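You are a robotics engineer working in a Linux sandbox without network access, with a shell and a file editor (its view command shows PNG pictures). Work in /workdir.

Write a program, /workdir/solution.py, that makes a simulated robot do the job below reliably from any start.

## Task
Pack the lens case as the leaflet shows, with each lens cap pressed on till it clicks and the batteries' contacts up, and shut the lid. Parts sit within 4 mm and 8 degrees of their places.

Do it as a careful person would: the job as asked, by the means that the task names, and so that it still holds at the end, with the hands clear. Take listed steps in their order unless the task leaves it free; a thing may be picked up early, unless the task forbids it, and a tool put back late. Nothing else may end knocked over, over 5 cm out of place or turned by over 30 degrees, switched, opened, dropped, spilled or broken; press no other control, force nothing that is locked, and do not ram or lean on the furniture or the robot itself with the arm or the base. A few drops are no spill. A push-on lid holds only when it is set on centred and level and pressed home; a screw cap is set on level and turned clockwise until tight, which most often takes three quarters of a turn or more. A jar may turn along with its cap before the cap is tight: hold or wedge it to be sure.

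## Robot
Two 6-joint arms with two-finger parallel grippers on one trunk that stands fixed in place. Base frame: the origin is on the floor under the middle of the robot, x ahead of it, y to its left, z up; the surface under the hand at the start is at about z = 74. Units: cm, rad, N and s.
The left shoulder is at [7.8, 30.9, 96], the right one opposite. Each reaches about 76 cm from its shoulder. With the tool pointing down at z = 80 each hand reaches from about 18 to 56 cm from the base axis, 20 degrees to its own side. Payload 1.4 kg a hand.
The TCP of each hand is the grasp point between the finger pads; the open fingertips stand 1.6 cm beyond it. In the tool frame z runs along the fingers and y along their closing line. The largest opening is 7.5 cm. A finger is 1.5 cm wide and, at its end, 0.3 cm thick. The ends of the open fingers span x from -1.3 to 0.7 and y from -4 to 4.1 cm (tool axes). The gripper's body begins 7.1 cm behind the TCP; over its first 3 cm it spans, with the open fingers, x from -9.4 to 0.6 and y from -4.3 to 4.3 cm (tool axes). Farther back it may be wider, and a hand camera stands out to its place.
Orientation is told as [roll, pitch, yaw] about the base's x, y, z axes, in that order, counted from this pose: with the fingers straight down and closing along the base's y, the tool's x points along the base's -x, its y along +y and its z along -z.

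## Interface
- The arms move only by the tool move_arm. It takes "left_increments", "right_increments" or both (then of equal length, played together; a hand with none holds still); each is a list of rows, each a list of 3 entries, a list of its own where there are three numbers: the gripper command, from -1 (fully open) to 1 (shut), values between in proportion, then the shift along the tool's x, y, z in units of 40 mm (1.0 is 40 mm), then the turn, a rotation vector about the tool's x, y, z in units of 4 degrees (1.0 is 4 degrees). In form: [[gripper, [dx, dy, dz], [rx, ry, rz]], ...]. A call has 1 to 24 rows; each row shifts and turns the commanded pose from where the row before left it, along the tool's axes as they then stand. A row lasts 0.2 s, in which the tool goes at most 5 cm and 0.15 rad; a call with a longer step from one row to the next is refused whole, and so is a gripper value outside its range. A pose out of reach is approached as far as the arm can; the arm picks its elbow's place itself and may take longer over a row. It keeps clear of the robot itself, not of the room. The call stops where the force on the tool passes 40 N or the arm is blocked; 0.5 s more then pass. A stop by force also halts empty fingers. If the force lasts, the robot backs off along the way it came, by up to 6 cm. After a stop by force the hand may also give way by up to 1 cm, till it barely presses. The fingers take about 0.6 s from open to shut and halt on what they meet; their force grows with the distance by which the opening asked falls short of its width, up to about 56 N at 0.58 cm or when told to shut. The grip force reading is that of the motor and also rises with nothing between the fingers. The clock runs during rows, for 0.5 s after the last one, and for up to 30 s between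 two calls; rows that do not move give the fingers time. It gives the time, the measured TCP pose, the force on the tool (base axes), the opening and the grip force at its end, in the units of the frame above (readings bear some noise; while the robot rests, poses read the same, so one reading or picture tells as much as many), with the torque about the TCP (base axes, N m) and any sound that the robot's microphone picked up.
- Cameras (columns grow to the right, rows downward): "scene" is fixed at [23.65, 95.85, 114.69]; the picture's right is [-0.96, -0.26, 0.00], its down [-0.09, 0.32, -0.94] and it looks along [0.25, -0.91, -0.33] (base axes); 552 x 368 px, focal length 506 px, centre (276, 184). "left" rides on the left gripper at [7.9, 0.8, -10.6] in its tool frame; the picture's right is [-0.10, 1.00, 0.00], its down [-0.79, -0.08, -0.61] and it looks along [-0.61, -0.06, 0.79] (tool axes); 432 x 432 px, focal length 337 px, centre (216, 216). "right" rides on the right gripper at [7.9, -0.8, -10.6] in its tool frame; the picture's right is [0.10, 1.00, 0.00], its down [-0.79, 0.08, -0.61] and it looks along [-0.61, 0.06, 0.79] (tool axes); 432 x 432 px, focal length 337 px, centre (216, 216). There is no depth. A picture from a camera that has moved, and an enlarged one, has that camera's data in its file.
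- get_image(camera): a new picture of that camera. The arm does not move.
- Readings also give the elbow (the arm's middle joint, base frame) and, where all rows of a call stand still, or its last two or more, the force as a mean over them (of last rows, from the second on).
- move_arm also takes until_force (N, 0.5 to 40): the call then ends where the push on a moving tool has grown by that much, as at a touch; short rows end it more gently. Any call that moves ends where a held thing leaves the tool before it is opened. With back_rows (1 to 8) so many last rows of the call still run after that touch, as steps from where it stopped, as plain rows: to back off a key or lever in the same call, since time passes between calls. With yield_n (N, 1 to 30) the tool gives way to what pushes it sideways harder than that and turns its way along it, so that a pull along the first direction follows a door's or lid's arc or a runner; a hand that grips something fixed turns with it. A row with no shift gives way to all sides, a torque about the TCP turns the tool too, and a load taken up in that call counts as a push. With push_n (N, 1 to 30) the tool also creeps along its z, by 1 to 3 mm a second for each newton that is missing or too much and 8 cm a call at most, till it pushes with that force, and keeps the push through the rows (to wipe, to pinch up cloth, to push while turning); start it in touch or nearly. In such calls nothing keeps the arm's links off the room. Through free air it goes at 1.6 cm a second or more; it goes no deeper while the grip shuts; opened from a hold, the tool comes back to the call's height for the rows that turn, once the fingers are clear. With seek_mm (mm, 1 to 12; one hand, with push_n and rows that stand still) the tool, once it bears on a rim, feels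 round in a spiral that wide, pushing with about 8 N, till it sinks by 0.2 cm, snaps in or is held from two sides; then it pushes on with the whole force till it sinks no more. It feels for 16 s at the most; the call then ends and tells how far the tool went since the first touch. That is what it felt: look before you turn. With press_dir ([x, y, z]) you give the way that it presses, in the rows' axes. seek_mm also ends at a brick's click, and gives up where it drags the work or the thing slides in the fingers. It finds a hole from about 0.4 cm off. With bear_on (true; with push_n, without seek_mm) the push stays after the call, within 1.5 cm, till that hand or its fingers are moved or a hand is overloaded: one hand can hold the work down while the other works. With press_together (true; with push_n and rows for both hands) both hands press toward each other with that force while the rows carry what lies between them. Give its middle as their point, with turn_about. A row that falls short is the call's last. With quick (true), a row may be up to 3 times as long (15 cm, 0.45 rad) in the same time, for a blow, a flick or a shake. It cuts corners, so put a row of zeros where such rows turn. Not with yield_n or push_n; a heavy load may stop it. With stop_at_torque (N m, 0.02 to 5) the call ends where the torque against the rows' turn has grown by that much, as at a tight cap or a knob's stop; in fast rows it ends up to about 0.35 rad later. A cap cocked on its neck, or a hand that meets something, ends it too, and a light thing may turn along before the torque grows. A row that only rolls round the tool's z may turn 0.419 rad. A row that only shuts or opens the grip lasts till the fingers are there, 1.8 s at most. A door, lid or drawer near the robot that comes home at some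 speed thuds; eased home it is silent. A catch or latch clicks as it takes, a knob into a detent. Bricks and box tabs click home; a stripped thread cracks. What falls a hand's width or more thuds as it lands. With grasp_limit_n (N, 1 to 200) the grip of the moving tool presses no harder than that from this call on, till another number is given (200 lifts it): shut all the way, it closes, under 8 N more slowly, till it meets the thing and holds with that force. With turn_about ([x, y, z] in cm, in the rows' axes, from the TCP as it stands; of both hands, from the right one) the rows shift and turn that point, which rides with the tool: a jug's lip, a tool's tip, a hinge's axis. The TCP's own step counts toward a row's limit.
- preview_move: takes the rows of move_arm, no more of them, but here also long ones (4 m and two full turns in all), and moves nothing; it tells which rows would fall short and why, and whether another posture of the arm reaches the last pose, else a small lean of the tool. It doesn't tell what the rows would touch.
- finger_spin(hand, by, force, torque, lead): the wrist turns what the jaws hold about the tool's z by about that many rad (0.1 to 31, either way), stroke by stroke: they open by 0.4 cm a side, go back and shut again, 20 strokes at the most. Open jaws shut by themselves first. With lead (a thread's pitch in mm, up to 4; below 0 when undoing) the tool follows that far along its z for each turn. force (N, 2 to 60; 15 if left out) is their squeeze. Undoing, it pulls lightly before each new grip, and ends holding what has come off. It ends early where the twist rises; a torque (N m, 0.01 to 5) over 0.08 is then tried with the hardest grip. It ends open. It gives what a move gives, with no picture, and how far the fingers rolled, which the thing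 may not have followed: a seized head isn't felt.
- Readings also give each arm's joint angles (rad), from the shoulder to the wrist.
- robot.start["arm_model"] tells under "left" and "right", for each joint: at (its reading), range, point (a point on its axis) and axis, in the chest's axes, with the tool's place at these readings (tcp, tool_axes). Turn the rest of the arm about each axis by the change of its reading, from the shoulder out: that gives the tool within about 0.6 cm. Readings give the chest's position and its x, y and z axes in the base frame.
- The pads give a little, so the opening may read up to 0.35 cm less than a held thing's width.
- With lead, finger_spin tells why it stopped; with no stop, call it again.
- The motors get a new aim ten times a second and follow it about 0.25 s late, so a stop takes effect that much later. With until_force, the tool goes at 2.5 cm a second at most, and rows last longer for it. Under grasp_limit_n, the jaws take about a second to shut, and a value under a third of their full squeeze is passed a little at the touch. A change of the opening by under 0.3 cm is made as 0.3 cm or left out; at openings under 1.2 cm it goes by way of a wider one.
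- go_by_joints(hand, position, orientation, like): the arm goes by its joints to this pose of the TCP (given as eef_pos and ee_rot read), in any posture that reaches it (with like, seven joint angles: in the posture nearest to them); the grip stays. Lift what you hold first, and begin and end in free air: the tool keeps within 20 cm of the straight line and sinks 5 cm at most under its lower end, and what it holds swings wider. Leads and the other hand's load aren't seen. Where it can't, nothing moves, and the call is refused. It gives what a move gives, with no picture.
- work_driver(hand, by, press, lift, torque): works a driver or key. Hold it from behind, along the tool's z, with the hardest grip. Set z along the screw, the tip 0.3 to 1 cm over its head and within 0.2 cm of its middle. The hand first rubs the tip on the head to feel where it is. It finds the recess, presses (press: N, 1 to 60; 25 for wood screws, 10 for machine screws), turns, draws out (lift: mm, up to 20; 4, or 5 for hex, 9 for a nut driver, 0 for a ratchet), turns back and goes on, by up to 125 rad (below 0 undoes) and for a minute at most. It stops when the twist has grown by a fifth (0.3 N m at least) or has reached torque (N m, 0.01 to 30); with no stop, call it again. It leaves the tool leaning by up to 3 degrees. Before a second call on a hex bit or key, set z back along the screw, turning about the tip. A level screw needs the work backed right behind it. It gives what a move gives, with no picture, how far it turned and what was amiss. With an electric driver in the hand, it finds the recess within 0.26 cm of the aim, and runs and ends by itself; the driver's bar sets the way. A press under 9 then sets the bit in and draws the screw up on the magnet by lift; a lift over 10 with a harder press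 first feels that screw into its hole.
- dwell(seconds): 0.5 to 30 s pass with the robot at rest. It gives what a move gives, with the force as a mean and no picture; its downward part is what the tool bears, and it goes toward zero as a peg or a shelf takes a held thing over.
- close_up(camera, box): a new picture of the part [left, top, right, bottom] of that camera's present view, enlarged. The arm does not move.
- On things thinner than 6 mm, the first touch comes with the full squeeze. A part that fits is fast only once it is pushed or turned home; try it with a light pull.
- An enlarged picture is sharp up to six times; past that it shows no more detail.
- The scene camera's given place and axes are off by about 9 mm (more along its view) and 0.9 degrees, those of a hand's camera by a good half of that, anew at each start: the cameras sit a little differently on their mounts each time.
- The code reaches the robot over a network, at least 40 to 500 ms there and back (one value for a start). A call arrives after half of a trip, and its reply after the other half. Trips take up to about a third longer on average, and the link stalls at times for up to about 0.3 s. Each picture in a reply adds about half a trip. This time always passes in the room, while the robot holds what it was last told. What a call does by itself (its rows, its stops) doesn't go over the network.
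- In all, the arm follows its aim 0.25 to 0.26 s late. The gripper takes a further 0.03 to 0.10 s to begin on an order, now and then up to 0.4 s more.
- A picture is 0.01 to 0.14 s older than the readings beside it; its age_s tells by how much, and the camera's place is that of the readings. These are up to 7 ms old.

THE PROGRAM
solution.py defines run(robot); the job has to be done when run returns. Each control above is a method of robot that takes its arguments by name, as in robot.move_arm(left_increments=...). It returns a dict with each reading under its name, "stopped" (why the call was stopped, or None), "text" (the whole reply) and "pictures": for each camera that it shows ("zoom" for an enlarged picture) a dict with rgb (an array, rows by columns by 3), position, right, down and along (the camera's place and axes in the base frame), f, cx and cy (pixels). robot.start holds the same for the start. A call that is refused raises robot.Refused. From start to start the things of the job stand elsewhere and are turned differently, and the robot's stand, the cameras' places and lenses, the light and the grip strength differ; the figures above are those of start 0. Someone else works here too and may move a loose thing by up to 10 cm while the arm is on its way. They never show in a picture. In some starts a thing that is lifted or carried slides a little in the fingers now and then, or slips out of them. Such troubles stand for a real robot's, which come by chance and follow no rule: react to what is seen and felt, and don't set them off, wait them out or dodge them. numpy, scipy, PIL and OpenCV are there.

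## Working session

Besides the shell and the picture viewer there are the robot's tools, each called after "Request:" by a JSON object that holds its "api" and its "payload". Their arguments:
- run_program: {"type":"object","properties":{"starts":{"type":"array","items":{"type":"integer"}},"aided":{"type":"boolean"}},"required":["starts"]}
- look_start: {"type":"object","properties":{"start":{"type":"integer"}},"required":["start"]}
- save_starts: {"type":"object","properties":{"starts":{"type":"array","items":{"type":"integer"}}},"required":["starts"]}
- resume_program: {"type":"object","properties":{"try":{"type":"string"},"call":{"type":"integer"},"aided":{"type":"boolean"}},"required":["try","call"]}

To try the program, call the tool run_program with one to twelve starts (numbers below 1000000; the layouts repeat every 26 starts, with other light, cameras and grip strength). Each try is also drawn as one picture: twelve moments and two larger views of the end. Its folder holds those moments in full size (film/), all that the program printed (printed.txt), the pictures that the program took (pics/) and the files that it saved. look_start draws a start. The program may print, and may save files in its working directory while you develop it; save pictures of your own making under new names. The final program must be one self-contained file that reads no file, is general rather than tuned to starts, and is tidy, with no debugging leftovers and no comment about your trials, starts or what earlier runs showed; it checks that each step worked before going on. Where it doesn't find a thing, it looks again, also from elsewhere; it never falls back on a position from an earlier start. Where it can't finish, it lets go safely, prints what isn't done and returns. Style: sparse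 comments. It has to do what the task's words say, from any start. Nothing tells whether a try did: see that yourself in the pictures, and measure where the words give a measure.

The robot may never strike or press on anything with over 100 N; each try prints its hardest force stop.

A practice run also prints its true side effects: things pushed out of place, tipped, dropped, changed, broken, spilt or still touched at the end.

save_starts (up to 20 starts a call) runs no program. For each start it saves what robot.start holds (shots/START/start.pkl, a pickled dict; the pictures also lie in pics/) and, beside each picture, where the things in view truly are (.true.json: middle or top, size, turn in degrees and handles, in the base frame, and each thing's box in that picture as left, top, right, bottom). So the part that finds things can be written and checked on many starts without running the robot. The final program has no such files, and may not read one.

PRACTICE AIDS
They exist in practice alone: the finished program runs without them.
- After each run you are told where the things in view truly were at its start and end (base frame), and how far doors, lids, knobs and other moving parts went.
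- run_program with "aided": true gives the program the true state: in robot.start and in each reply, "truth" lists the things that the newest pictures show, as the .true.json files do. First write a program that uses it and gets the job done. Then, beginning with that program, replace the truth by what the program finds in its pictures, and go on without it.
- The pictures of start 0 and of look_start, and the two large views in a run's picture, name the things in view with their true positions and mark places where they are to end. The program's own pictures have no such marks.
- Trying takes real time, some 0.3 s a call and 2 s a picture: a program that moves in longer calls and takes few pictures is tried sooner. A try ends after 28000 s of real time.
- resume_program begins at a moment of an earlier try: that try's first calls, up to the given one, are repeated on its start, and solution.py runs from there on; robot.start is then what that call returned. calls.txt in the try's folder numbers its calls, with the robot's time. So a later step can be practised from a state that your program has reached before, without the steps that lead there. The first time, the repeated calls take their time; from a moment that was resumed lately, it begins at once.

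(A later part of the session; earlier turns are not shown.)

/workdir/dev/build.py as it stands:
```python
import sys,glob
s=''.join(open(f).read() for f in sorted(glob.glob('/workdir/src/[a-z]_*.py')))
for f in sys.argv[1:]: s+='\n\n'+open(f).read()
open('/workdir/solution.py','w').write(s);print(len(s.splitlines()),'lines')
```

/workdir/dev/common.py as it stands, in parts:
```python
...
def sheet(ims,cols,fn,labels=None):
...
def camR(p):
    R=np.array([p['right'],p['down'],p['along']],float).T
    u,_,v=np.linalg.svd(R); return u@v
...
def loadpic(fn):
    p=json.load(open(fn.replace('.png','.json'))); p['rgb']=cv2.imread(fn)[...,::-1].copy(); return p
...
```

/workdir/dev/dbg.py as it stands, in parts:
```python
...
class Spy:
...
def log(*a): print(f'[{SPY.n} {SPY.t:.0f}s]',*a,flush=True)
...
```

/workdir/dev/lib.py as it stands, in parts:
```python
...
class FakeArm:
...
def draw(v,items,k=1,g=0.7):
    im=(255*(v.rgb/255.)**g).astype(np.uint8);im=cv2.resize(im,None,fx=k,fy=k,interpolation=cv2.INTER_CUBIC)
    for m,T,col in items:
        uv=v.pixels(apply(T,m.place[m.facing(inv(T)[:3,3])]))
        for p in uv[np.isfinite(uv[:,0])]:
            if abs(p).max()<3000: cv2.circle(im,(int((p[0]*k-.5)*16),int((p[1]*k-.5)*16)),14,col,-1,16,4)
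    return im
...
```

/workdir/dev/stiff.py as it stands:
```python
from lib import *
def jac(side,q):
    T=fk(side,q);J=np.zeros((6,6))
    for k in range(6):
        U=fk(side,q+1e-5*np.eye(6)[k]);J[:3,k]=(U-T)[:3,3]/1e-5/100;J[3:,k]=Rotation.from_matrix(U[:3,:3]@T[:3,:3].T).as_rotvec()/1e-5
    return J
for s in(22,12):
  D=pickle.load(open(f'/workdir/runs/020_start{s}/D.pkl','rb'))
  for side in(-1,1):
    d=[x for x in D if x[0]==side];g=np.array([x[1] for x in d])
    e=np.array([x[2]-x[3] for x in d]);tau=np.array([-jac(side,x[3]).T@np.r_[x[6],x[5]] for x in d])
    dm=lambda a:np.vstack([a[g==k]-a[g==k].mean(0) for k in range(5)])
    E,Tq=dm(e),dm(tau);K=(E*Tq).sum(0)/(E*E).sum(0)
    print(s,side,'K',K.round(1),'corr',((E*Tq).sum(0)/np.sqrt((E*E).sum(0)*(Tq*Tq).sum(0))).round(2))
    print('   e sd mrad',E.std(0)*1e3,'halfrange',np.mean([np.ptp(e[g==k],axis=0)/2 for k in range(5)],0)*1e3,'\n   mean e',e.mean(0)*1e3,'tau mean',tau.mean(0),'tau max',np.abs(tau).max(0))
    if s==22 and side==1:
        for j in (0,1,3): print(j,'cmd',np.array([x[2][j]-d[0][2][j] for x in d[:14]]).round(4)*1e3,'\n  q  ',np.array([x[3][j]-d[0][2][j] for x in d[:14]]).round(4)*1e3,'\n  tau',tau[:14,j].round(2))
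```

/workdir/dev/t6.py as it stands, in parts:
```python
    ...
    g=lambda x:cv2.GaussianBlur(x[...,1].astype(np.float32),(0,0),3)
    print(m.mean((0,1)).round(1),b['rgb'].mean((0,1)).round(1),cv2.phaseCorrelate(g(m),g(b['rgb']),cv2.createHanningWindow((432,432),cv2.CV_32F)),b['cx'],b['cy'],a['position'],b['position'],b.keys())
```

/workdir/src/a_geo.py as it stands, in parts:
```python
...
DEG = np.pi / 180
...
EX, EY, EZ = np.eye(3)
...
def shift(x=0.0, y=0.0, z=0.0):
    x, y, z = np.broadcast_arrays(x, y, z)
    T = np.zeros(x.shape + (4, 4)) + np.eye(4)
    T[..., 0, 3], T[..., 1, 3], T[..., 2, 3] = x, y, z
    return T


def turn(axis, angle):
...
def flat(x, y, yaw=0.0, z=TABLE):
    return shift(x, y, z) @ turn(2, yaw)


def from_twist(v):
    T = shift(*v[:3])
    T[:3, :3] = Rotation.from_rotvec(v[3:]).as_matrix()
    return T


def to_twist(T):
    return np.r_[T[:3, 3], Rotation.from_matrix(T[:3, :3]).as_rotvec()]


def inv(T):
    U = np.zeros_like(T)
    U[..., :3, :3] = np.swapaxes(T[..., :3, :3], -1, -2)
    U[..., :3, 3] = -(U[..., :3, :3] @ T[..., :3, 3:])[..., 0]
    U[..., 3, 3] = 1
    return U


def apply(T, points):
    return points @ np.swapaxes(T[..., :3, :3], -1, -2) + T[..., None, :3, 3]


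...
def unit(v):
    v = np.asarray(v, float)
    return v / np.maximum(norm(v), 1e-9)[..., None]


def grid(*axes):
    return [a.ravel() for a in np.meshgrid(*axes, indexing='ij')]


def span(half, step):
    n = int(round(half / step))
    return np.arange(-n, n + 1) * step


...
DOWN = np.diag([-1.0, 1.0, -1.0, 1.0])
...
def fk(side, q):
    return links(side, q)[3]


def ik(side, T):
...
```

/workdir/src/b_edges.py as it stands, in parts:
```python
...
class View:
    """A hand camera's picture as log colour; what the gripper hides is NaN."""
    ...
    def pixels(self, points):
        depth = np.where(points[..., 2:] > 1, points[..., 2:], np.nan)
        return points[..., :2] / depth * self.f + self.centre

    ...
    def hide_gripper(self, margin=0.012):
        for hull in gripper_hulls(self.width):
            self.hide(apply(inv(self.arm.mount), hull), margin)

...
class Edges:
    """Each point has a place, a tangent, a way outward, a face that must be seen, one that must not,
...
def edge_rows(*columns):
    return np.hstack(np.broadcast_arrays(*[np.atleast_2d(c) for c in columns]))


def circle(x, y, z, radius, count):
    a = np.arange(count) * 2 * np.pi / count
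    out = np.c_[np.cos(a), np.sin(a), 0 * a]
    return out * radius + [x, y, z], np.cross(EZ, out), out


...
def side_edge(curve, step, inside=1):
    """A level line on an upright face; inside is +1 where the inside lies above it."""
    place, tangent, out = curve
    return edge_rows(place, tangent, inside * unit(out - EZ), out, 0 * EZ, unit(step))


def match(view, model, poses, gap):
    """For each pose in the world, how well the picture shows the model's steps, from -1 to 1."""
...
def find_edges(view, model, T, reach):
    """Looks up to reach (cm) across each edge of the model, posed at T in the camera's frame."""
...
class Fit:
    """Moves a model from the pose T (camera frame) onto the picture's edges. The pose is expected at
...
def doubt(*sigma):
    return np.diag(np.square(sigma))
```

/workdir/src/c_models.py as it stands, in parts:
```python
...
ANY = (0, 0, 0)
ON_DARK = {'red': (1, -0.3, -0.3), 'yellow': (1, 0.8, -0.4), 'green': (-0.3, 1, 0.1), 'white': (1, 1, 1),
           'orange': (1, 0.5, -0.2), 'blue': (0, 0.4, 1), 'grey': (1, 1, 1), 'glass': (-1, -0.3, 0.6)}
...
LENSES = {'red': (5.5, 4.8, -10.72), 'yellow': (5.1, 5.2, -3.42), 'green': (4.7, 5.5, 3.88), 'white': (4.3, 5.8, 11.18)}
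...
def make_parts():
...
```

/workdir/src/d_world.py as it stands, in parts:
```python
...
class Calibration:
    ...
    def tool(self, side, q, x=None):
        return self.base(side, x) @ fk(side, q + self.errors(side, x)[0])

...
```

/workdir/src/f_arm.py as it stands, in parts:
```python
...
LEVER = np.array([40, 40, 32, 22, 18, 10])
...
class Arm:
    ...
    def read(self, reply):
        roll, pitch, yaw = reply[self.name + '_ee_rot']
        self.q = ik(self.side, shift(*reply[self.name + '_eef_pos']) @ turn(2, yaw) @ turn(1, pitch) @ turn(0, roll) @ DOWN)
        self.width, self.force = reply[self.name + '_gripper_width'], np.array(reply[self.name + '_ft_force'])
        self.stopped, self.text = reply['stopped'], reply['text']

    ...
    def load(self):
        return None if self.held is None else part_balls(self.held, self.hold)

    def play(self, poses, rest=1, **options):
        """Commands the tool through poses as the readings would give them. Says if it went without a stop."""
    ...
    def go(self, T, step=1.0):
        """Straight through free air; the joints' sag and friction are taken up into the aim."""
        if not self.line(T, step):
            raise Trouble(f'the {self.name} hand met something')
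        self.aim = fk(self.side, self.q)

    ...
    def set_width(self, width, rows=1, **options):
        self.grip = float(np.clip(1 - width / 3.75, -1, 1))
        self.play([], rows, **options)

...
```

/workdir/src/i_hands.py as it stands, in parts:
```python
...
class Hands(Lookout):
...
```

```bash
cd /workdir && cat > dev/x3.py <<'E'
def run(robot):
    global SPY,JOB
    SPY=Spy(robot);JOB=j=Hands(SPY);D=[]
    a=j.arms[0];a.go(shift(z=4)@a.tool,2);a.aim=fk(a.side,a.q);a.set_width(0,4)
    def to(q):
        qa=ik(a.side,a.aim);n=int(np.abs((q-qa)*LEVER).max()/1.5)+2
        return a.play(fk(a.side,np.linspace(qa,q,n)[1:]),3)
    for k,(tilt,yaw) in enumerate(((0,0),(25,0),(10,-80),(20,-50))):
        T=flat(42,-40,-0.25,76)@turn(1,-tilt*DEG)@turn(2,-yaw*DEG*0)@DOWN@turn(2,yaw*DEG)
        to(ik(a.side,shift(z=8)@T));to(ik(a.side,T))
        for d in((0,0,-1.5),(0,0,-3),(0.6,0,-3.5),(0,0.8,-4),(-1,0,-4),(0,-0.8,-3),(0,0,1)):
            ok=to(ik(a.side,shift(*d)@T))
            D.append((a.side,k,ik(a.side,a.aim),a.q.copy(),np.array(SPY.last[a.name+'_mean force']),np.array(SPY.last[a.name+'_ft_torque']),a.force))
            log(tilt,yaw,d,fk(a.side,a.q)[:3,3]-T[:3,3],to_twist(fk(a.side,a.q)@inv(T))[3:]/DEG,D[-1][4])
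        to(ik(a.side,shift(z=8)@T))
    _pickle.dump(D,open('D.pkl','wb'))
E
python dev/build.py dev/dbg.py dev/x3.py
```

```text
1456 lines
```

Request:
{"api": "run_program", "payload": {"starts": [22], "aided": true}}

```text
start 22: the program crashed; ended at 48 s after 24 calls; force stops 0; side effects: none; picture: runs/021_start22/film.png
truly, at the start (base frame, cm): lens case middle [38.1, 0.0, 75.9], turned -90.0 degrees; red-ringed lens middle [30.7, 25.0, 76.4], turned -84.0 degrees; yellow-ringed lens middle [50.8, 41.0, 76.6], turned 71.0 degrees; green-ringed lens middle [35.1, 42.7, 76.7], turned -130.0 degrees; white-ringed lens middle [30.1, 34.7, 76.9], turned -120.0 degrees; orange filter middle [47.4, 24.5, 77.1], turned -111.0 degrees; blue filter middle [50.4, 32.4, 77.1], turned -111.0 degrees; grey filter middle [48.9, 28.5, 77.1], turned -111.0 degrees; camera battery middle [58.7, -30.3, 76.6], turned 54.0 degrees; camera battery middle [46.2, -25.8, 76.6], turned -128.0 degrees; red lens cap middle [27.2, -23.6, 74.7], turned -163.0 degrees; yellow lens cap middle [53.9, -21.9, 74.7], turned 44.0 degrees; green lens cap middle [35.4, -23.4, 74.7], turned 60.0 degrees; lens case lid middle [54.0, -0.1, 85.5], turned to 108.0 degrees (shut 0.0, open 108.0); filter rack middle [48.9, 28.5, 75.0], turned -111.0 degrees
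truly, at the end (base frame, cm): lens case middle [38.1, 0.0, 75.9], turned -90.0 degrees; red-ringed lens middle [30.7, 25.0, 76.4], turned -84.0 degrees; yellow-ringed lens middle [50.8, 41.0, 76.6], turned 71.0 degrees; green-ringed lens middle [35.1, 42.7, 76.7], turned -130.0 degrees; white-ringed lens middle [30.1, 34.7, 76.9], turned -120.0 degrees; orange filter middle [47.4, 24.5, 77.1], turned -111.0 degrees; grey filter middle [48.9, 28.5, 77.1], turned -111.0 degrees; camera battery middle [58.7, -30.3, 76.6], turned 54.0 degrees; camera battery middle [46.2, -25.8, 76.6], turned -128.0 degrees; red lens cap middle [27.2, -23.6, 74.7], turned -163.0 degrees; green lens cap middle [35.4, -23.4, 74.7], turned 60.0 degrees; filter rack middle [48.9, 28.5, 75.0], turned -111.0 degrees; lens case lid middle [54.0, -0.1, 85.5], turned to 108.0 degrees (shut 0.0, open 108.0)
truly, parts that move: lens case lid turns from 0 (shut) to 108 (open) degrees: 108 at the start, 108 to 108 on the way, 108 at the end
[6 14s] 0 0 (0, 0, -1.5) [-0.05 -0.17 -0.51] [-0.29 -0.22  0.11] [-2.32  1.16  6.63]
[7 16s] 0 0 (0, 0, -3) [-0.07 -0.16 -0.6 ] [-0.29 -0.22  0.11] [-3.2  1.2 12. ]
[8 17s] 0 0 (0.6, 0, -3.5) [ 0.01 -0.09 -0.58] [0.1  1.1  0.23] [-4.58  0.78 13.17]
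[9 19s] 0 0 (0, 0.8, -4) [ 0.01  0.06 -0.66] [-0.89  0.22  0.34] [ 1.27 -2.04 16.35]
[10 20s] 0 0 (-1, 0, -4) [-0.13 -0.21 -0.66] [-1.01 -1.16  0.11] [ 2.84  0.51 17.14]
[11 22s] 0 0 (0, -0.8, -3) [-0.1  -0.32 -0.57] [0.65 0.25 0.11] [-3.52  2.77 10.1 ]
[12 24s] 0 0 (0, 0, 1) [-0.05  0.11  0.68] [ 0.64 -0.04  0.23] [ 1.03 -0.68 -1.68]
[16 34s] 25 0 (0, 0, -1.5) [-0.08 -0.16 -0.3 ] [-0.15 -0.18  0.07] [-3.93  1.28 11.46]
[17 36s] 25 0 (0, 0, -3) [-0.05 -0.13 -0.44] [-0.15 -0.18  0.07] [-12.     3.19  24.85]
[18 38s] 25 0 (0.6, 0, -3.5) [ 0.04 -0.08 -0.46] [0.2  1.21 0.18] [-13.43   2.92  28.79]
[19 39s] 25 0 (0, 0.8, -4) [ 0.    0.05 -0.48] [-0.89  0.3   0.2 ] [-10.21   0.97  31.94]
[20 41s] 25 0 (-1, 0, -4) [-0.14 -0.24 -0.51] [-0.48 -1.45 -0.11] [-9.44  3.72 31.73]
[21 43s] 25 0 (0, -0.8, -3) [-0.08 -0.38 -0.45] [ 1.18 -0.23 -0.02] [-11.57   4.5   25.86]
[22 45s] 25 0 (0, 0, 1) [-0.17 -0.05  0.76] [0.3  0.12 0.24] [ 1.86 -1.08 -1.63]
Traceback (most recent call last):
  File "solution.py", line 1450, in run
    to(ik(a.side,shift(z=8)@T));to(ik(a.side,T))
    ~~^^^^^^^^^^^^^^^^^^^^^^^^^
  File "solution.py", line 1447, in to
    return a.play(fk(a.side,np.linspace(qa,q,n)[1:]),3)
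           ~~~~~~^^^^^^^^^^^^^^^^^^^^^^^^^^^^^^^^^^^^^^
  File "solution.py", line 932, in play
    self.read(self.robot.move_arm(**{self.name + '_increments': rows}, **options))
              ~~~~~~~~~~~~~~~~~~~^^^^^^^^^^^^^^^^^^^^^^^^^^^^^^^^^^^^^^^^^^^^^^^^
  File "solution.py", line 1370, in f
    x=getattr(s.r,name)(**k);s.n+=1;s.t=x.get('t',s.t);s.note(x)
Refused: row 1 steps farther than a row can; nothing moved
```

```bash
cd /workdir/dev && python - <<'E'
exec(open('stiff.py').read().split('for s in')[0])
D=pickle.load(open('/workdir/runs/021_start22/D.pkl','rb'))
e=np.array([x[2]-x[3] for x in D]);tau=np.array([-jac(x[0],x[3]).T@np.r_[x[4],x[5]] for x in D])
for j in range(6): print(j,np.polyfit(e[:,j],tau[:,j],1),np.corrcoef(e[:,j],tau[:,j])[0,1].round(2),'inv',1/np.polyfit(tau[:,j],e[:,j],1)[0],np.abs(e[:,j]).max())
E
```

```text
Traceback (most recent call last):
  File "<stdin>", line 2, in <module>
FileNotFoundError: [Errno 2] No such file or directory: '/workdir/runs/021_start22/D.pkl'
```

```bash
cd /workdir/dev && python - <<'E'
exec(open('stiff.py').read().split('for s in')[0])
import re
E_,Tq=[],[]
rows=[]
for l in open('/workdir/runs/021_start22/printed.txt'):
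    m=re.match(r'\[\d+ \d+s\] (\d+) 0 \((.*?)\) \[(.*?)\] \[(.*?)\] \[(.*?)\]',l)
    if not m: continue
    tilt=int(m[1]);d=eval(m[2]);p,r,F=[np.array(m[k].split(),float) for k in(3,4,5)]
    if d[2]>0: continue
    T=flat(42,-40,-0.25,76)@turn(1,-tilt*DEG)@DOWN;U=from_twist(np.r_[0,0,0,r*DEG])@T;U[:3,3]=T[:3,3]+p
    q=ik(-1,U);e=ik(-1,shift(*d)@T)-q;J=jac(-1,q);tip=U[:3,2]*0.016
    tau=-J.T@np.r_[F,np.cross(tip,F)];E_.append(e);Tq.append(tau);rows.append((q,J))
E_,Tq=np.array(E_),np.array(Tq)
for j in range(6): print(j,(E_[:,j]*1e3).round(),Tq[:,j].round(1),((E_[:,j]*Tq[:,j]).sum()/(E_[:,j]**2).sum()).round(1))
E
```

```text
0 [ 3.  2.  4. 10. -6. -7.  4.  3.  6. 13. -1. -1.] [-0.2 -0.1  0.2  0.6 -0.5 -0.6 -0.1  0.1  0.3  0.7 -0.4 -0.4] 54.4
1 [ 27.  61.  69.  74.  74.  57.  41.  85. 102. 112. 107.  87.] [1.8 3.5 3.6 6.2 6.6 2.6 3.2 6.2 7.4 9.3 9.2 6.6] 75.7
2 [-3. -1.  3. 20. 28.  5. -0.  3.  8. 18. 19.  1.] [ 0.1  0.6  0.2  3.3  3.9 -0.   0.8  0.1  0.4  2.7  2.7  0.3] 140.9
3 [ -19.  -56.  -91.  -94.  -78.  -70.  -37.  -85. -132. -131. -100.  -89.] [-0.9 -1.4 -1.8 -0.3  0.  -1.5 -0.2 -1.4 -1.6 -0.4 -0.1 -1.4] 9.9
4 [ -4.  -4.  -3. -16. -12.  10.   1.   0.   2.  -8.  -2.  18.] [ 0.1  0.  -0.1 -0.4  0.2  0.3  0.  -0.  -0.1 -0.4  0.2  0.3] 16.2
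5 [  4.   4.   8.  16.  -4.  -5.   6.   5.   9.  22.  -2. -10.] [-0.  -0.   0.   0.1 -0.  -0.1 -0.  -0.   0.   0.1 -0.1 -0.1] 4.5
```

```bash
cd /workdir && python - <<'E'
import cv2,numpy as np
I=[cv2.imread(f'shots/{s}/pics/000_scene.png') for s in (2,4,8,9)]
I=[cv2.resize(i[40:340,110:500],None,fx=2,fy=2,interpolation=cv2.INTER_CUBIC) for i in I]
cv2.imwrite('view/a.png',np.vstack([np.hstack(I[:2]),np.hstack(I[2:])]))
E
```

```text
(no output)
```

View /workdir/view/a.png

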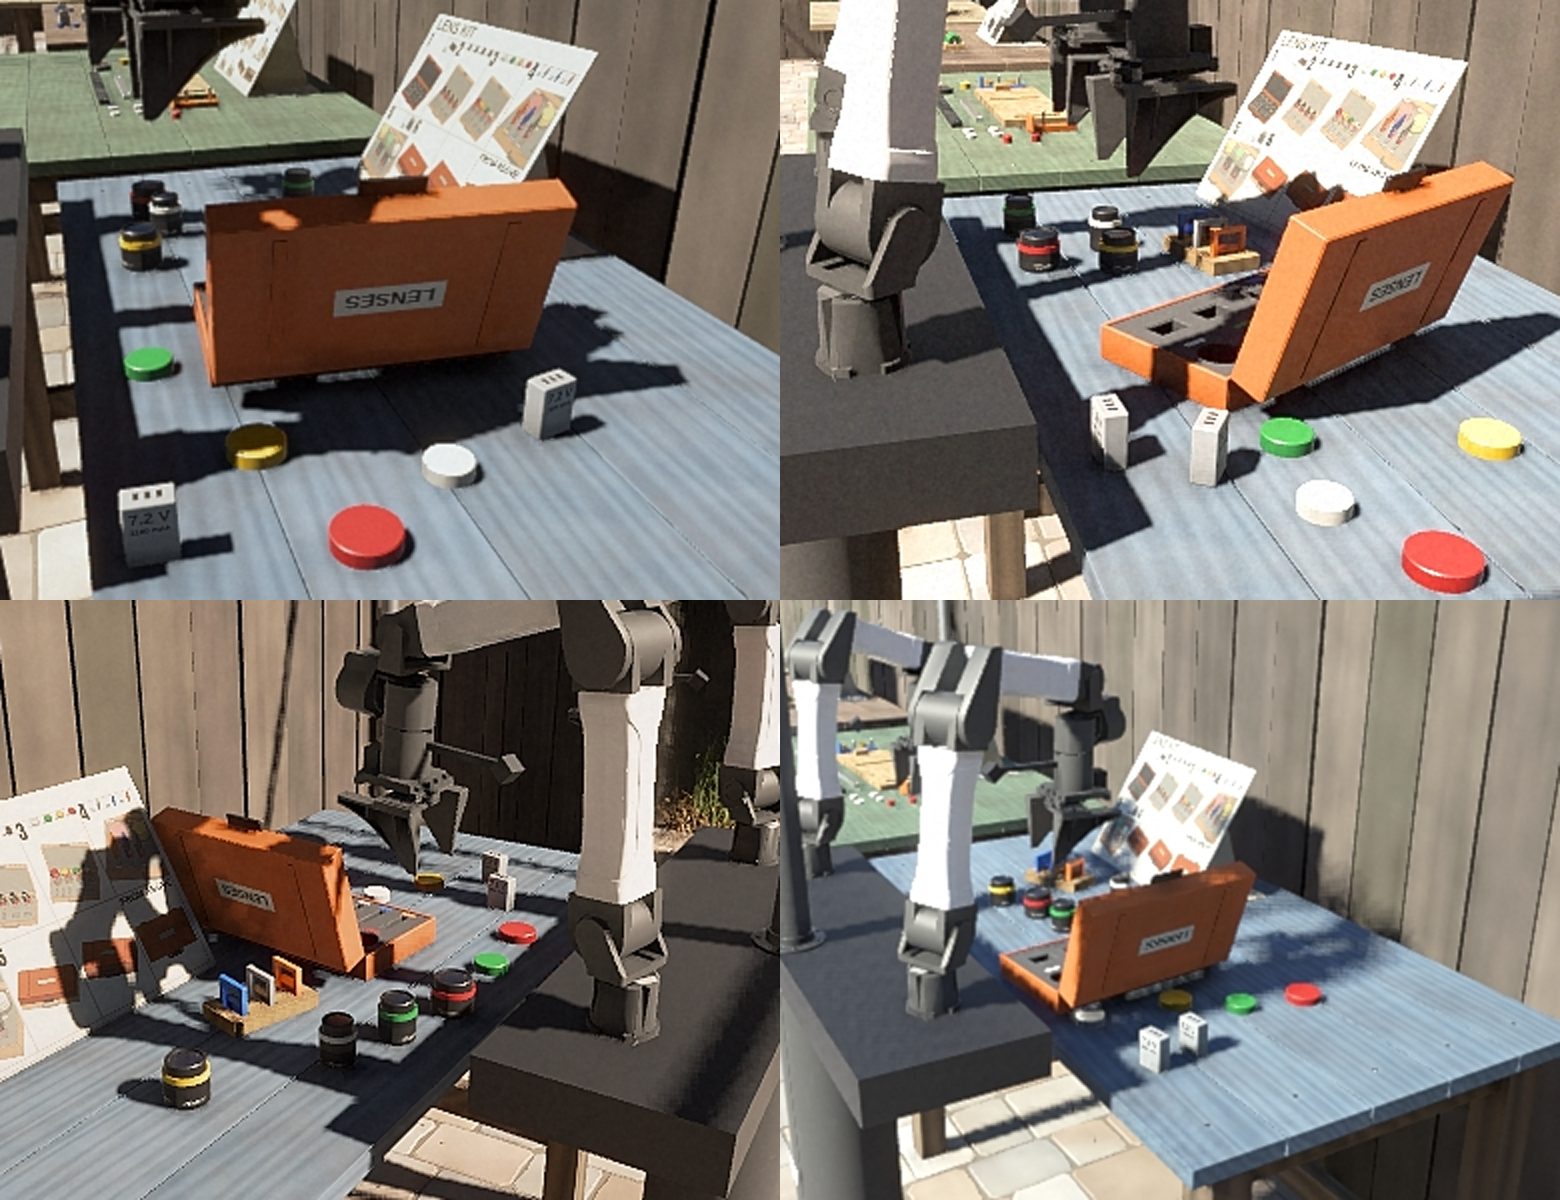

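View /workdir/view/lay1.png

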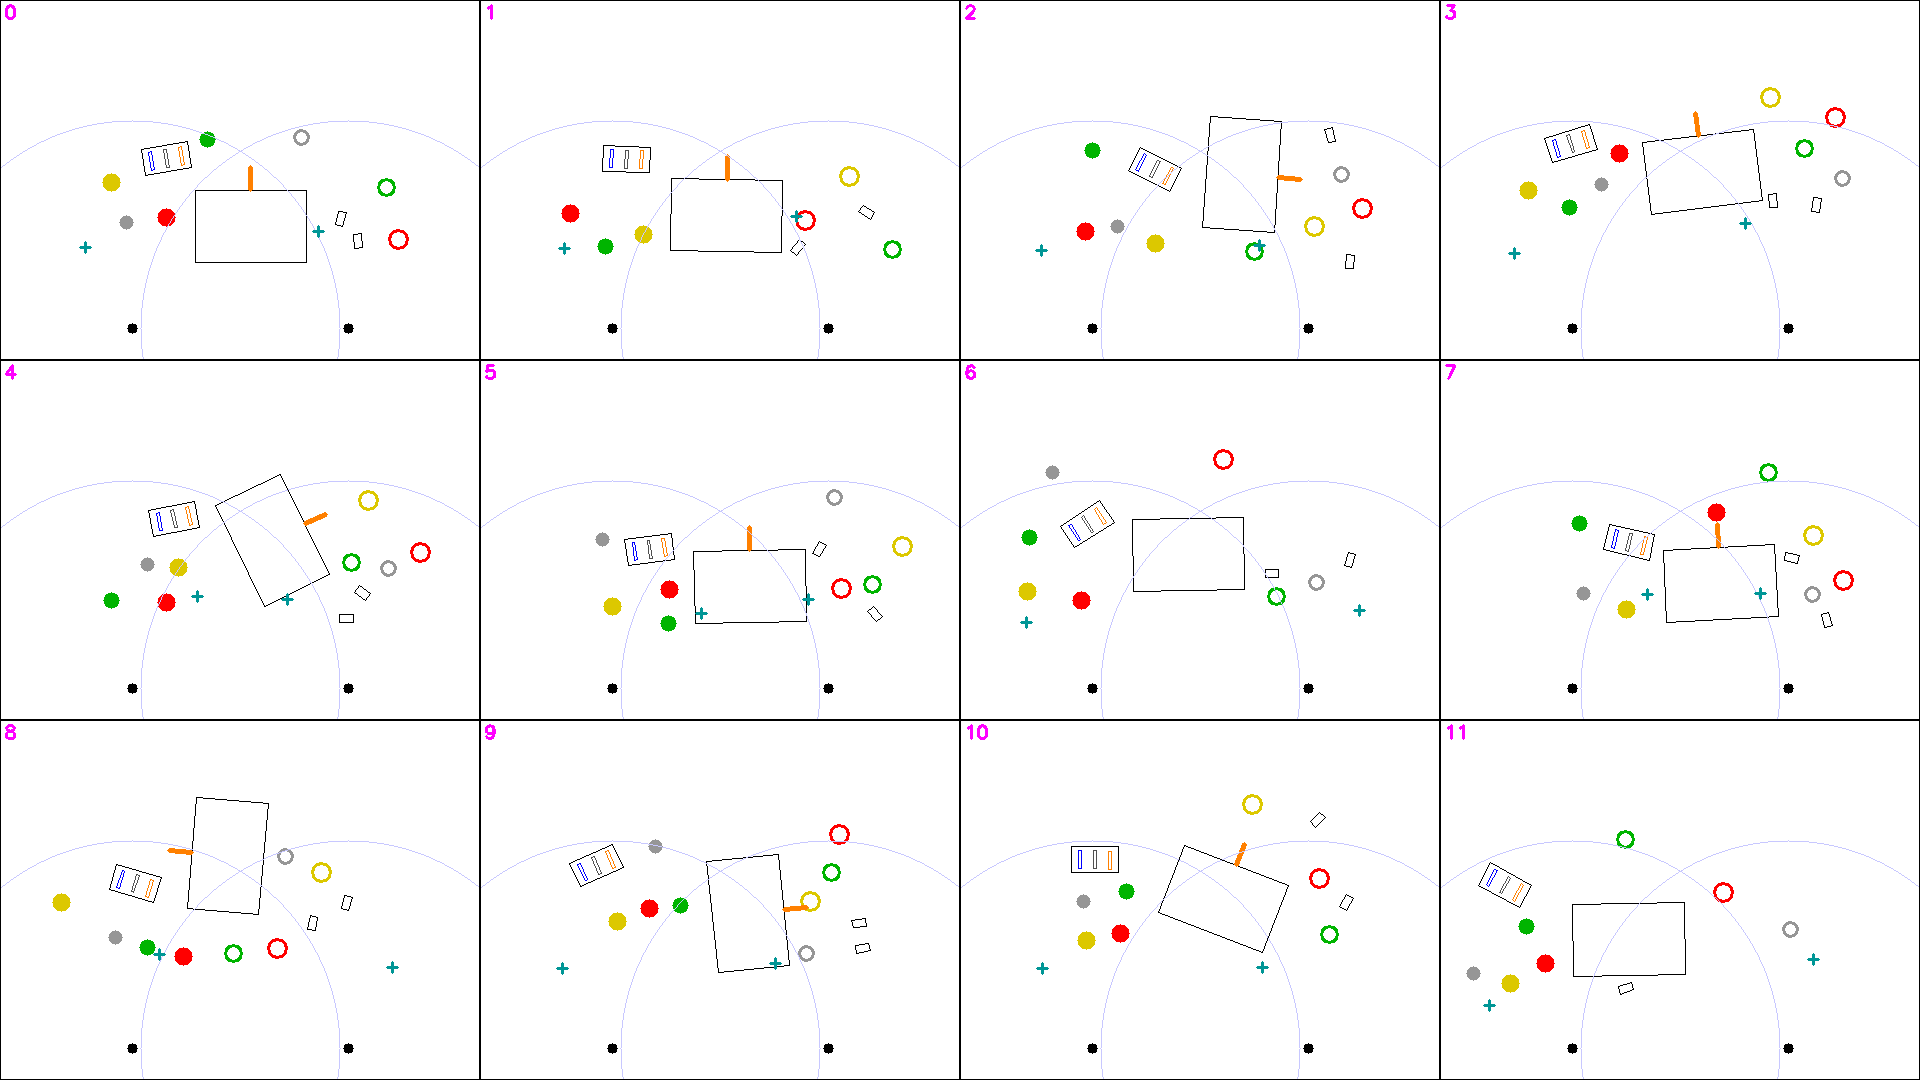

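View /workdir/view/lay2.png

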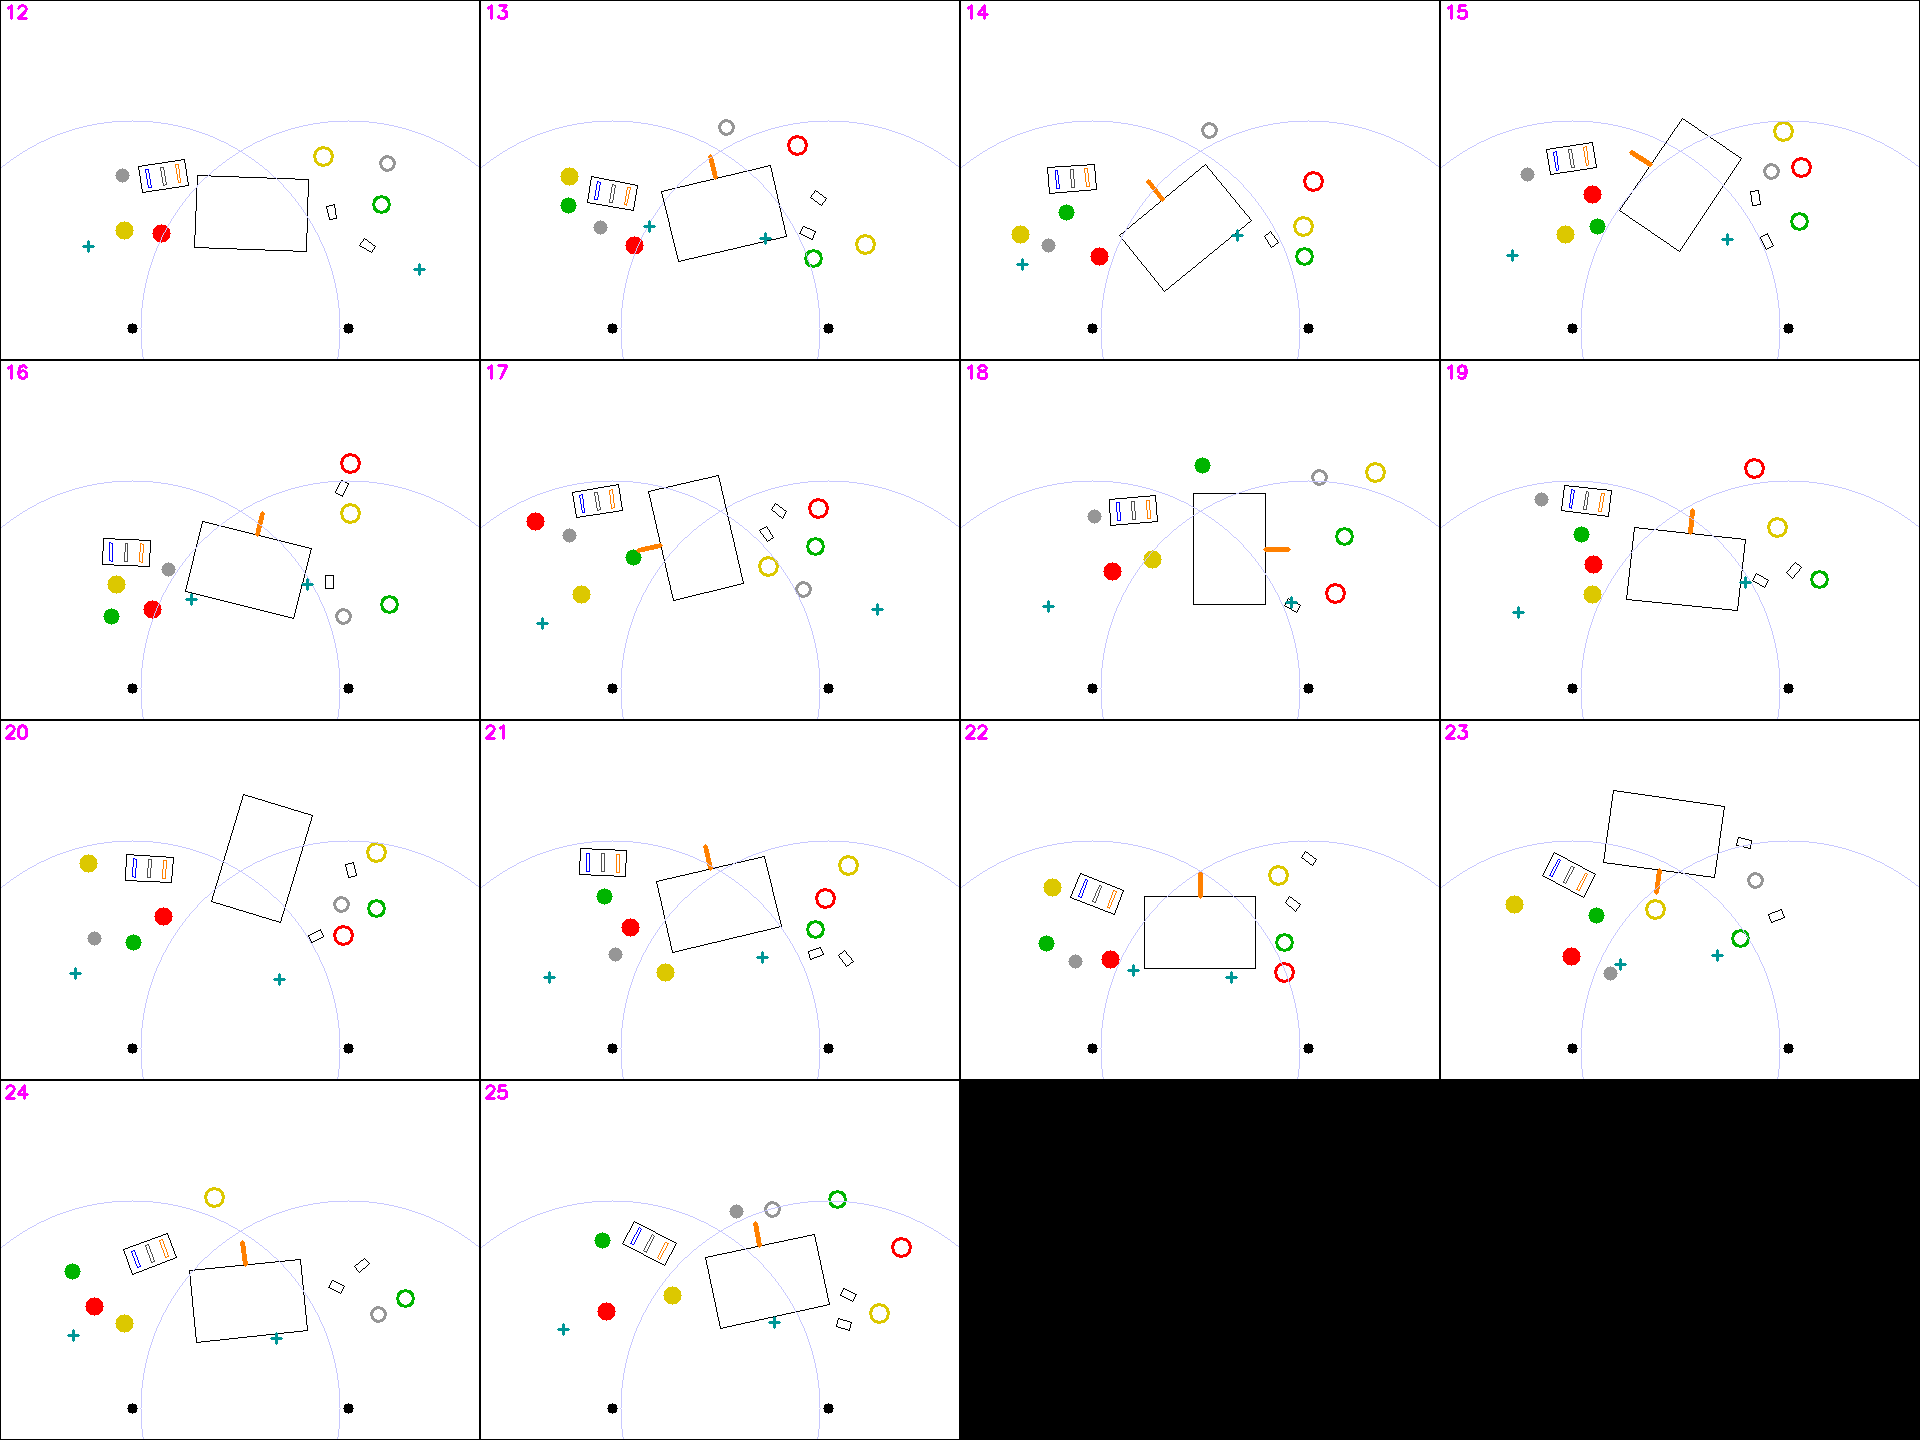

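```bash
cd /workdir/dev && cat > lensba.py <<'E'
from lib import *
parts={p.colour:p for p in make_parts() if p.kind=='lens'}
D=[];seen=set()
for f in sorted(glob.glob('/workdir/runs/01[4-9]_start*/pics/*_zoom.png')):
    p=loadpic(f);key=(round(p['f']),round(p['cx']),round(p['cy']),tuple(np.round(p['position'],1)))
    if key in seen: continue
    seen.add(key)
    C=shift(*p['position']);C[:3,:3]=camR(p);best=None
    for h in('left','right'):
        a=FakeArm(h);a.q=np.zeros(6);a.tool_at=lambda q,C=C,a=a:C@inv(a.mount)
        for c,t in parts.items():
            a.width=t.size[0]-0.7;v=View(p,a);v.rgb=p['rgb'];v.hide_gripper()
            top=(v.tool@[0.1,0,1.1,1])[:3];P=shift(*(top-EZ*(t.size[2]-0.5)))
            x,y,z=grid(span(.8,.2),span(.8,.2),span(.4,.2));Ps=shift(x,y,z)@P;s=match(v,t.model,Ps,0.15)
            if s.max()<0.35: continue
            fit=Fit(v,t.model,inv(v.pose)@Ps[s.argmax()],(0.3,0.2,0.12,0.06),doubt(.3,.3,.3,.05,.05,.001))
            if fit.support>0.7 and fit.count>55 and (best is None or fit.count>best[0].count): best=(fit,c,v,f)
    if best: D.append((best[1],best[2].log,best[2].f,best[2].centre,best[0].pose,best[2].rgb));print(f[-30:],best[1],best[0].count,round(best[0].support,2))
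pickle.dump(D,open('/tmp/lensba.pkl','wb'))
E
python lensba.py 2>&1 | awk '{print $2}' | sort | uniq -c; python - <<'E'
import pickle,cv2,numpy as np
D=pickle.load(open('/tmp/lensba.pkl','rb'));I=[]
for c in ('red','yellow','green','white'):
    d=[x for x in D if x[0]==c]
    if d: I.append(cv2.resize((255*(d[len(d)//2][5][...,::-1]/255.)**0.5).astype(np.uint8),None,fx=1.8,fy=1.8,interpolation=cv2.INTER_CUBIC))
cv2.imwrite('/workdir/view/a.png',np.vstack([np.hstack(I[:2]),np.hstack(I[2:4])]))
E
```

```text
      2 green
      6 red
      5 white
      4 yellow
```

View /workdir/view/a.png

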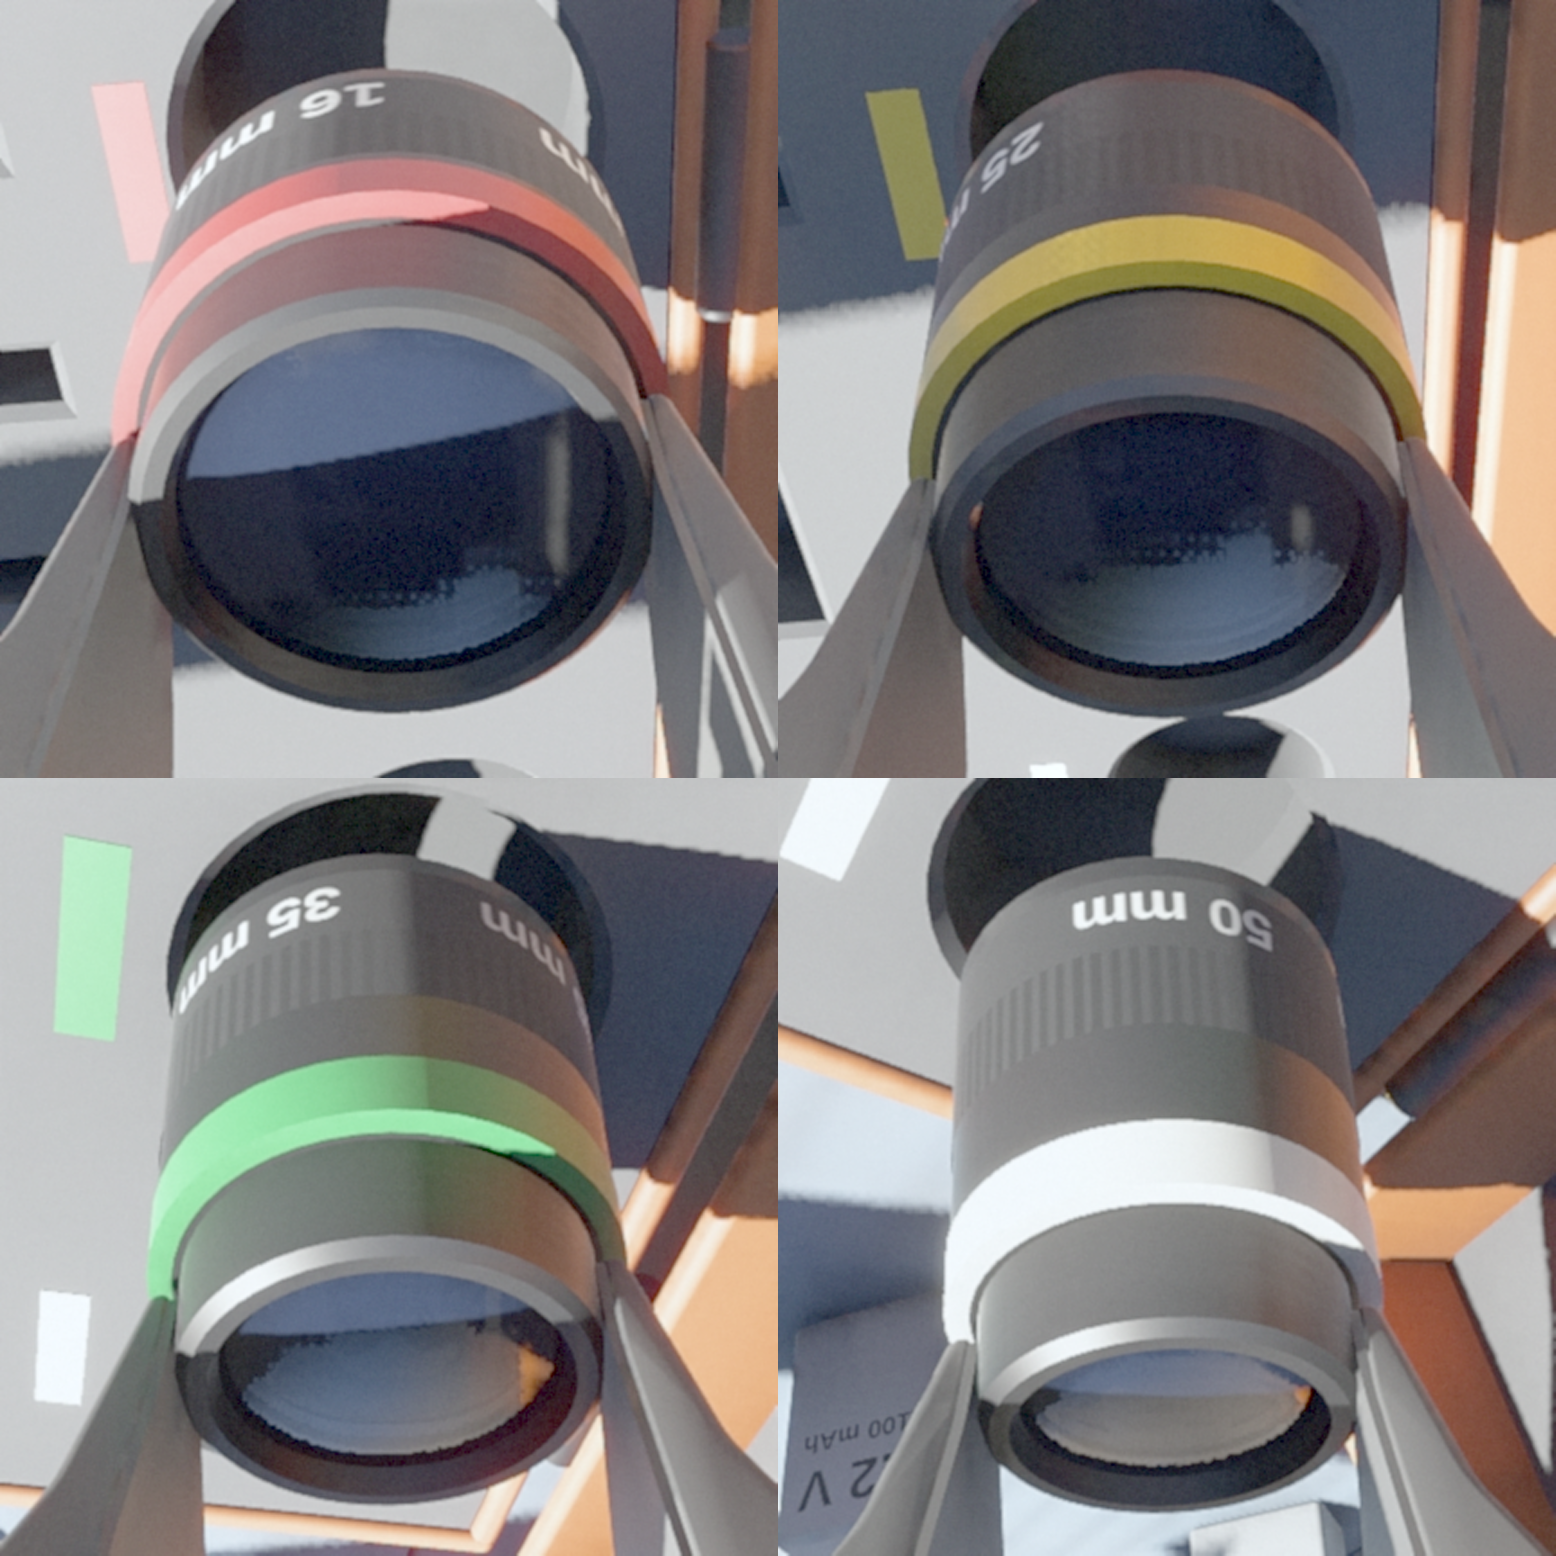

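```bash
cd /workdir/dev && cat > lensba2.py <<'E'
from lib import *
from scipy.optimize import least_squares
D=pickle.load(open('/tmp/lensba.pkl','rb'))
names='ringlow ringtop junction_r junction_z nose_r nose_z top_r inner_r foot_r foot_z'.split()
def model(c,p,n=96):
    r,h=LENSES[c][0]/2,LENSES[c][1]
    def any_(x,y,z,rad,front,back):
        pl,t,o=circle(0,0,z,rad,n);return edge_rows(pl,t,unit(o+EZ),front(o),back(o),ANY)
    side=lambda o:o;none=lambda o:0*o;top=lambda o:EZ+0*o
    return Edges(side_edge(circle(0,0,h-p[0],r,n),ON_DARK[c]),any_(0,0,h-p[1],r,side,none),side_edge(circle(0,0,h-p[3],r-p[2],n),ON_DARK[c],-1),
      any_(0,0,h-p[5],r-p[4],side,none),any_(0,0,h,r-p[6],top,none),any_(0,0,h,r-p[7],top,none),any_(0,0,p[9],r-p[8],side,none))
p=np.array([1.9,1.25,.25,1.22,.3,.12,.42,.55,.05,.2]);poses=[d[4] for d in D];V=[]
for d in D:
    v=View.__new__(View);v.log,v.f,v.centre,v.size,v.rgb=d[1],d[2],d[3],np.array([432,432]),d[5];V.append(v)
for it,reach in enumerate((0.12,0.1,0.08,0.06,0.05,0.05)):
    O=[]
    for d,v,T in zip(D,V,poses):
        m=model(d[0],p);i,f,nrm,g=find_edges(v,m,T,reach);O.append((i[g],f[g],nrm[g]))
    def res(x):
        R=[];M={c:model(c,x[:10]) for c in LENSES}
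        for k,(d,v,T,(i,f,nrm)) in enumerate(zip(D,V,poses,O)):
            X=apply(T@from_twist(np.r_[x[10+5*k:15+5*k],0]),M[d[0]].place[i]);R.append(((f-v.pixels(X))*nrm).sum(1))
        return np.concatenate(R+[[(x[1]-x[3])*20,(x[9]-0.2)*10]])
    s=least_squares(res,np.r_[p,np.zeros(5*len(D))],loss='cauchy',f_scale=0.6,max_nfev=12);p=s.x[:10]
    poses=[T@from_twist(np.r_[s.x[10+5*k:15+5*k],0]) for k,T in enumerate(poses)]
    print(dict(zip(names,p.round(3).tolist())),np.median(np.abs(s.fun)).round(2),len(s.fun))
for d,T in zip(D,poses): print(d[0],(T-d[4])[:3,3],(to_twist(T@inv(d[4]))[3:]/DEG).round(1))
I=[draw(V[k],[(model(D[k][0],p,48),poses[k],(0,255,255))],2,0.5) for k in ([i for i,d in enumerate(D) if d[0]==c][0] for c in('red','white'))]
sheet(I,2,'/workdir/view/a.png')
E
python lensba2.py
```

```text
{'ringlow': 1.978, 'ringtop': 1.258, 'junction_r': 0.239, 'junction_z': 1.238, 'nose_r': 0.331, 'nose_z': 0.103, 'top_r': 0.462, 'inner_r': 0.472, 'foot_r': 0.054, 'foot_z': 0.236} 0.53 4588
{'ringlow': 2.012, 'ringtop': 1.297, 'junction_r': 0.241, 'junction_z': 1.274, 'nose_r': 0.326, 'nose_z': 0.134, 'top_r': 0.444, 'inner_r': 0.444, 'foot_r': 0.012, 'foot_z': 0.39} 0.23 4532
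{'ringlow': 2.002, 'ringtop': 1.289, 'junction_r': 0.241, 'junction_z': 1.265, 'nose_r': 0.33, 'nose_z': 0.133, 'top_r': 0.448, 'inner_r': 0.448, 'foot_r': 0.023, 'foot_z': 0.363} 0.19 4493
{'ringlow': 2.002, 'ringtop': 1.288, 'junction_r': 0.24, 'junction_z': 1.265, 'nose_r': 0.33, 'nose_z': 0.133, 'top_r': 0.449, 'inner_r': 0.449, 'foot_r': 0.022, 'foot_z': 0.365} 0.19 4487
{'ringlow': 2.001, 'ringtop': 1.288, 'junction_r': 0.24, 'junction_z': 1.265, 'nose_r': 0.33, 'nose_z': 0.133, 'top_r': 0.449, 'inner_r': 0.449, 'foot_r': 0.023, 'foot_z': 0.367} 0.19 4469
{'ringlow': 2.0, 'ringtop': 1.288, 'junction_r': 0.24, 'junction_z': 1.265, 'nose_r': 0.33, 'nose_z': 0.133, 'top_r': 0.449, 'inner_r': 0.449, 'foot_r': 0.023, 'foot_z': 0.368} 0.19 4461
red [-0.041 -0.01  -0.126] [ 1.1 -0.5 -0.3]
yellow [-0.001 -0.02  -0.085] [ 1.2 -0.1 -0. ]
red [-0.042  0.011  0.05 ] [ 0.4 -0.3 -0.3]
yellow [-0.015  0.012  0.01 ] [ 0.5 -0.1 -0.1]
red [ 0.003  0.018 -0.081] [ 0.6 -0.  -0. ]
red [-0.026  0.004 -0.095] [ 0.8 -0.3 -0.2]
red [0.04  0.045 0.174] [-0.2  0.3  0.3]
yellow [-0.019  0.007 -0.026] [ 0.6 -0.2 -0.2]
yellow [-0.021  0.067  0.018] [-0.3 -0.2 -0.2]
green [ 0.003 -0.041 -0.122] [ 1.6 -0.   0. ]
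green [-0.057  0.008  0.104] [ 0.3 -0.4 -0.5]
red [-0.018  0.041  0.08 ] [-0.1 -0.1 -0.2]
white [ 0.009 -0.071 -0.15 ] [ 2.3 -0.   0.2]
white [ 0.03  -0.036  0.033] [1.3 0.1 0.3]
white [ 0.131 -0.061  0.016] [1.6 0.6 1.3]
white [ 0.117 -0.064 -0.021] [1.7 0.5 1.1]
white [ 0.136 -0.06   0.019] [1.6 0.6 1.3]
```

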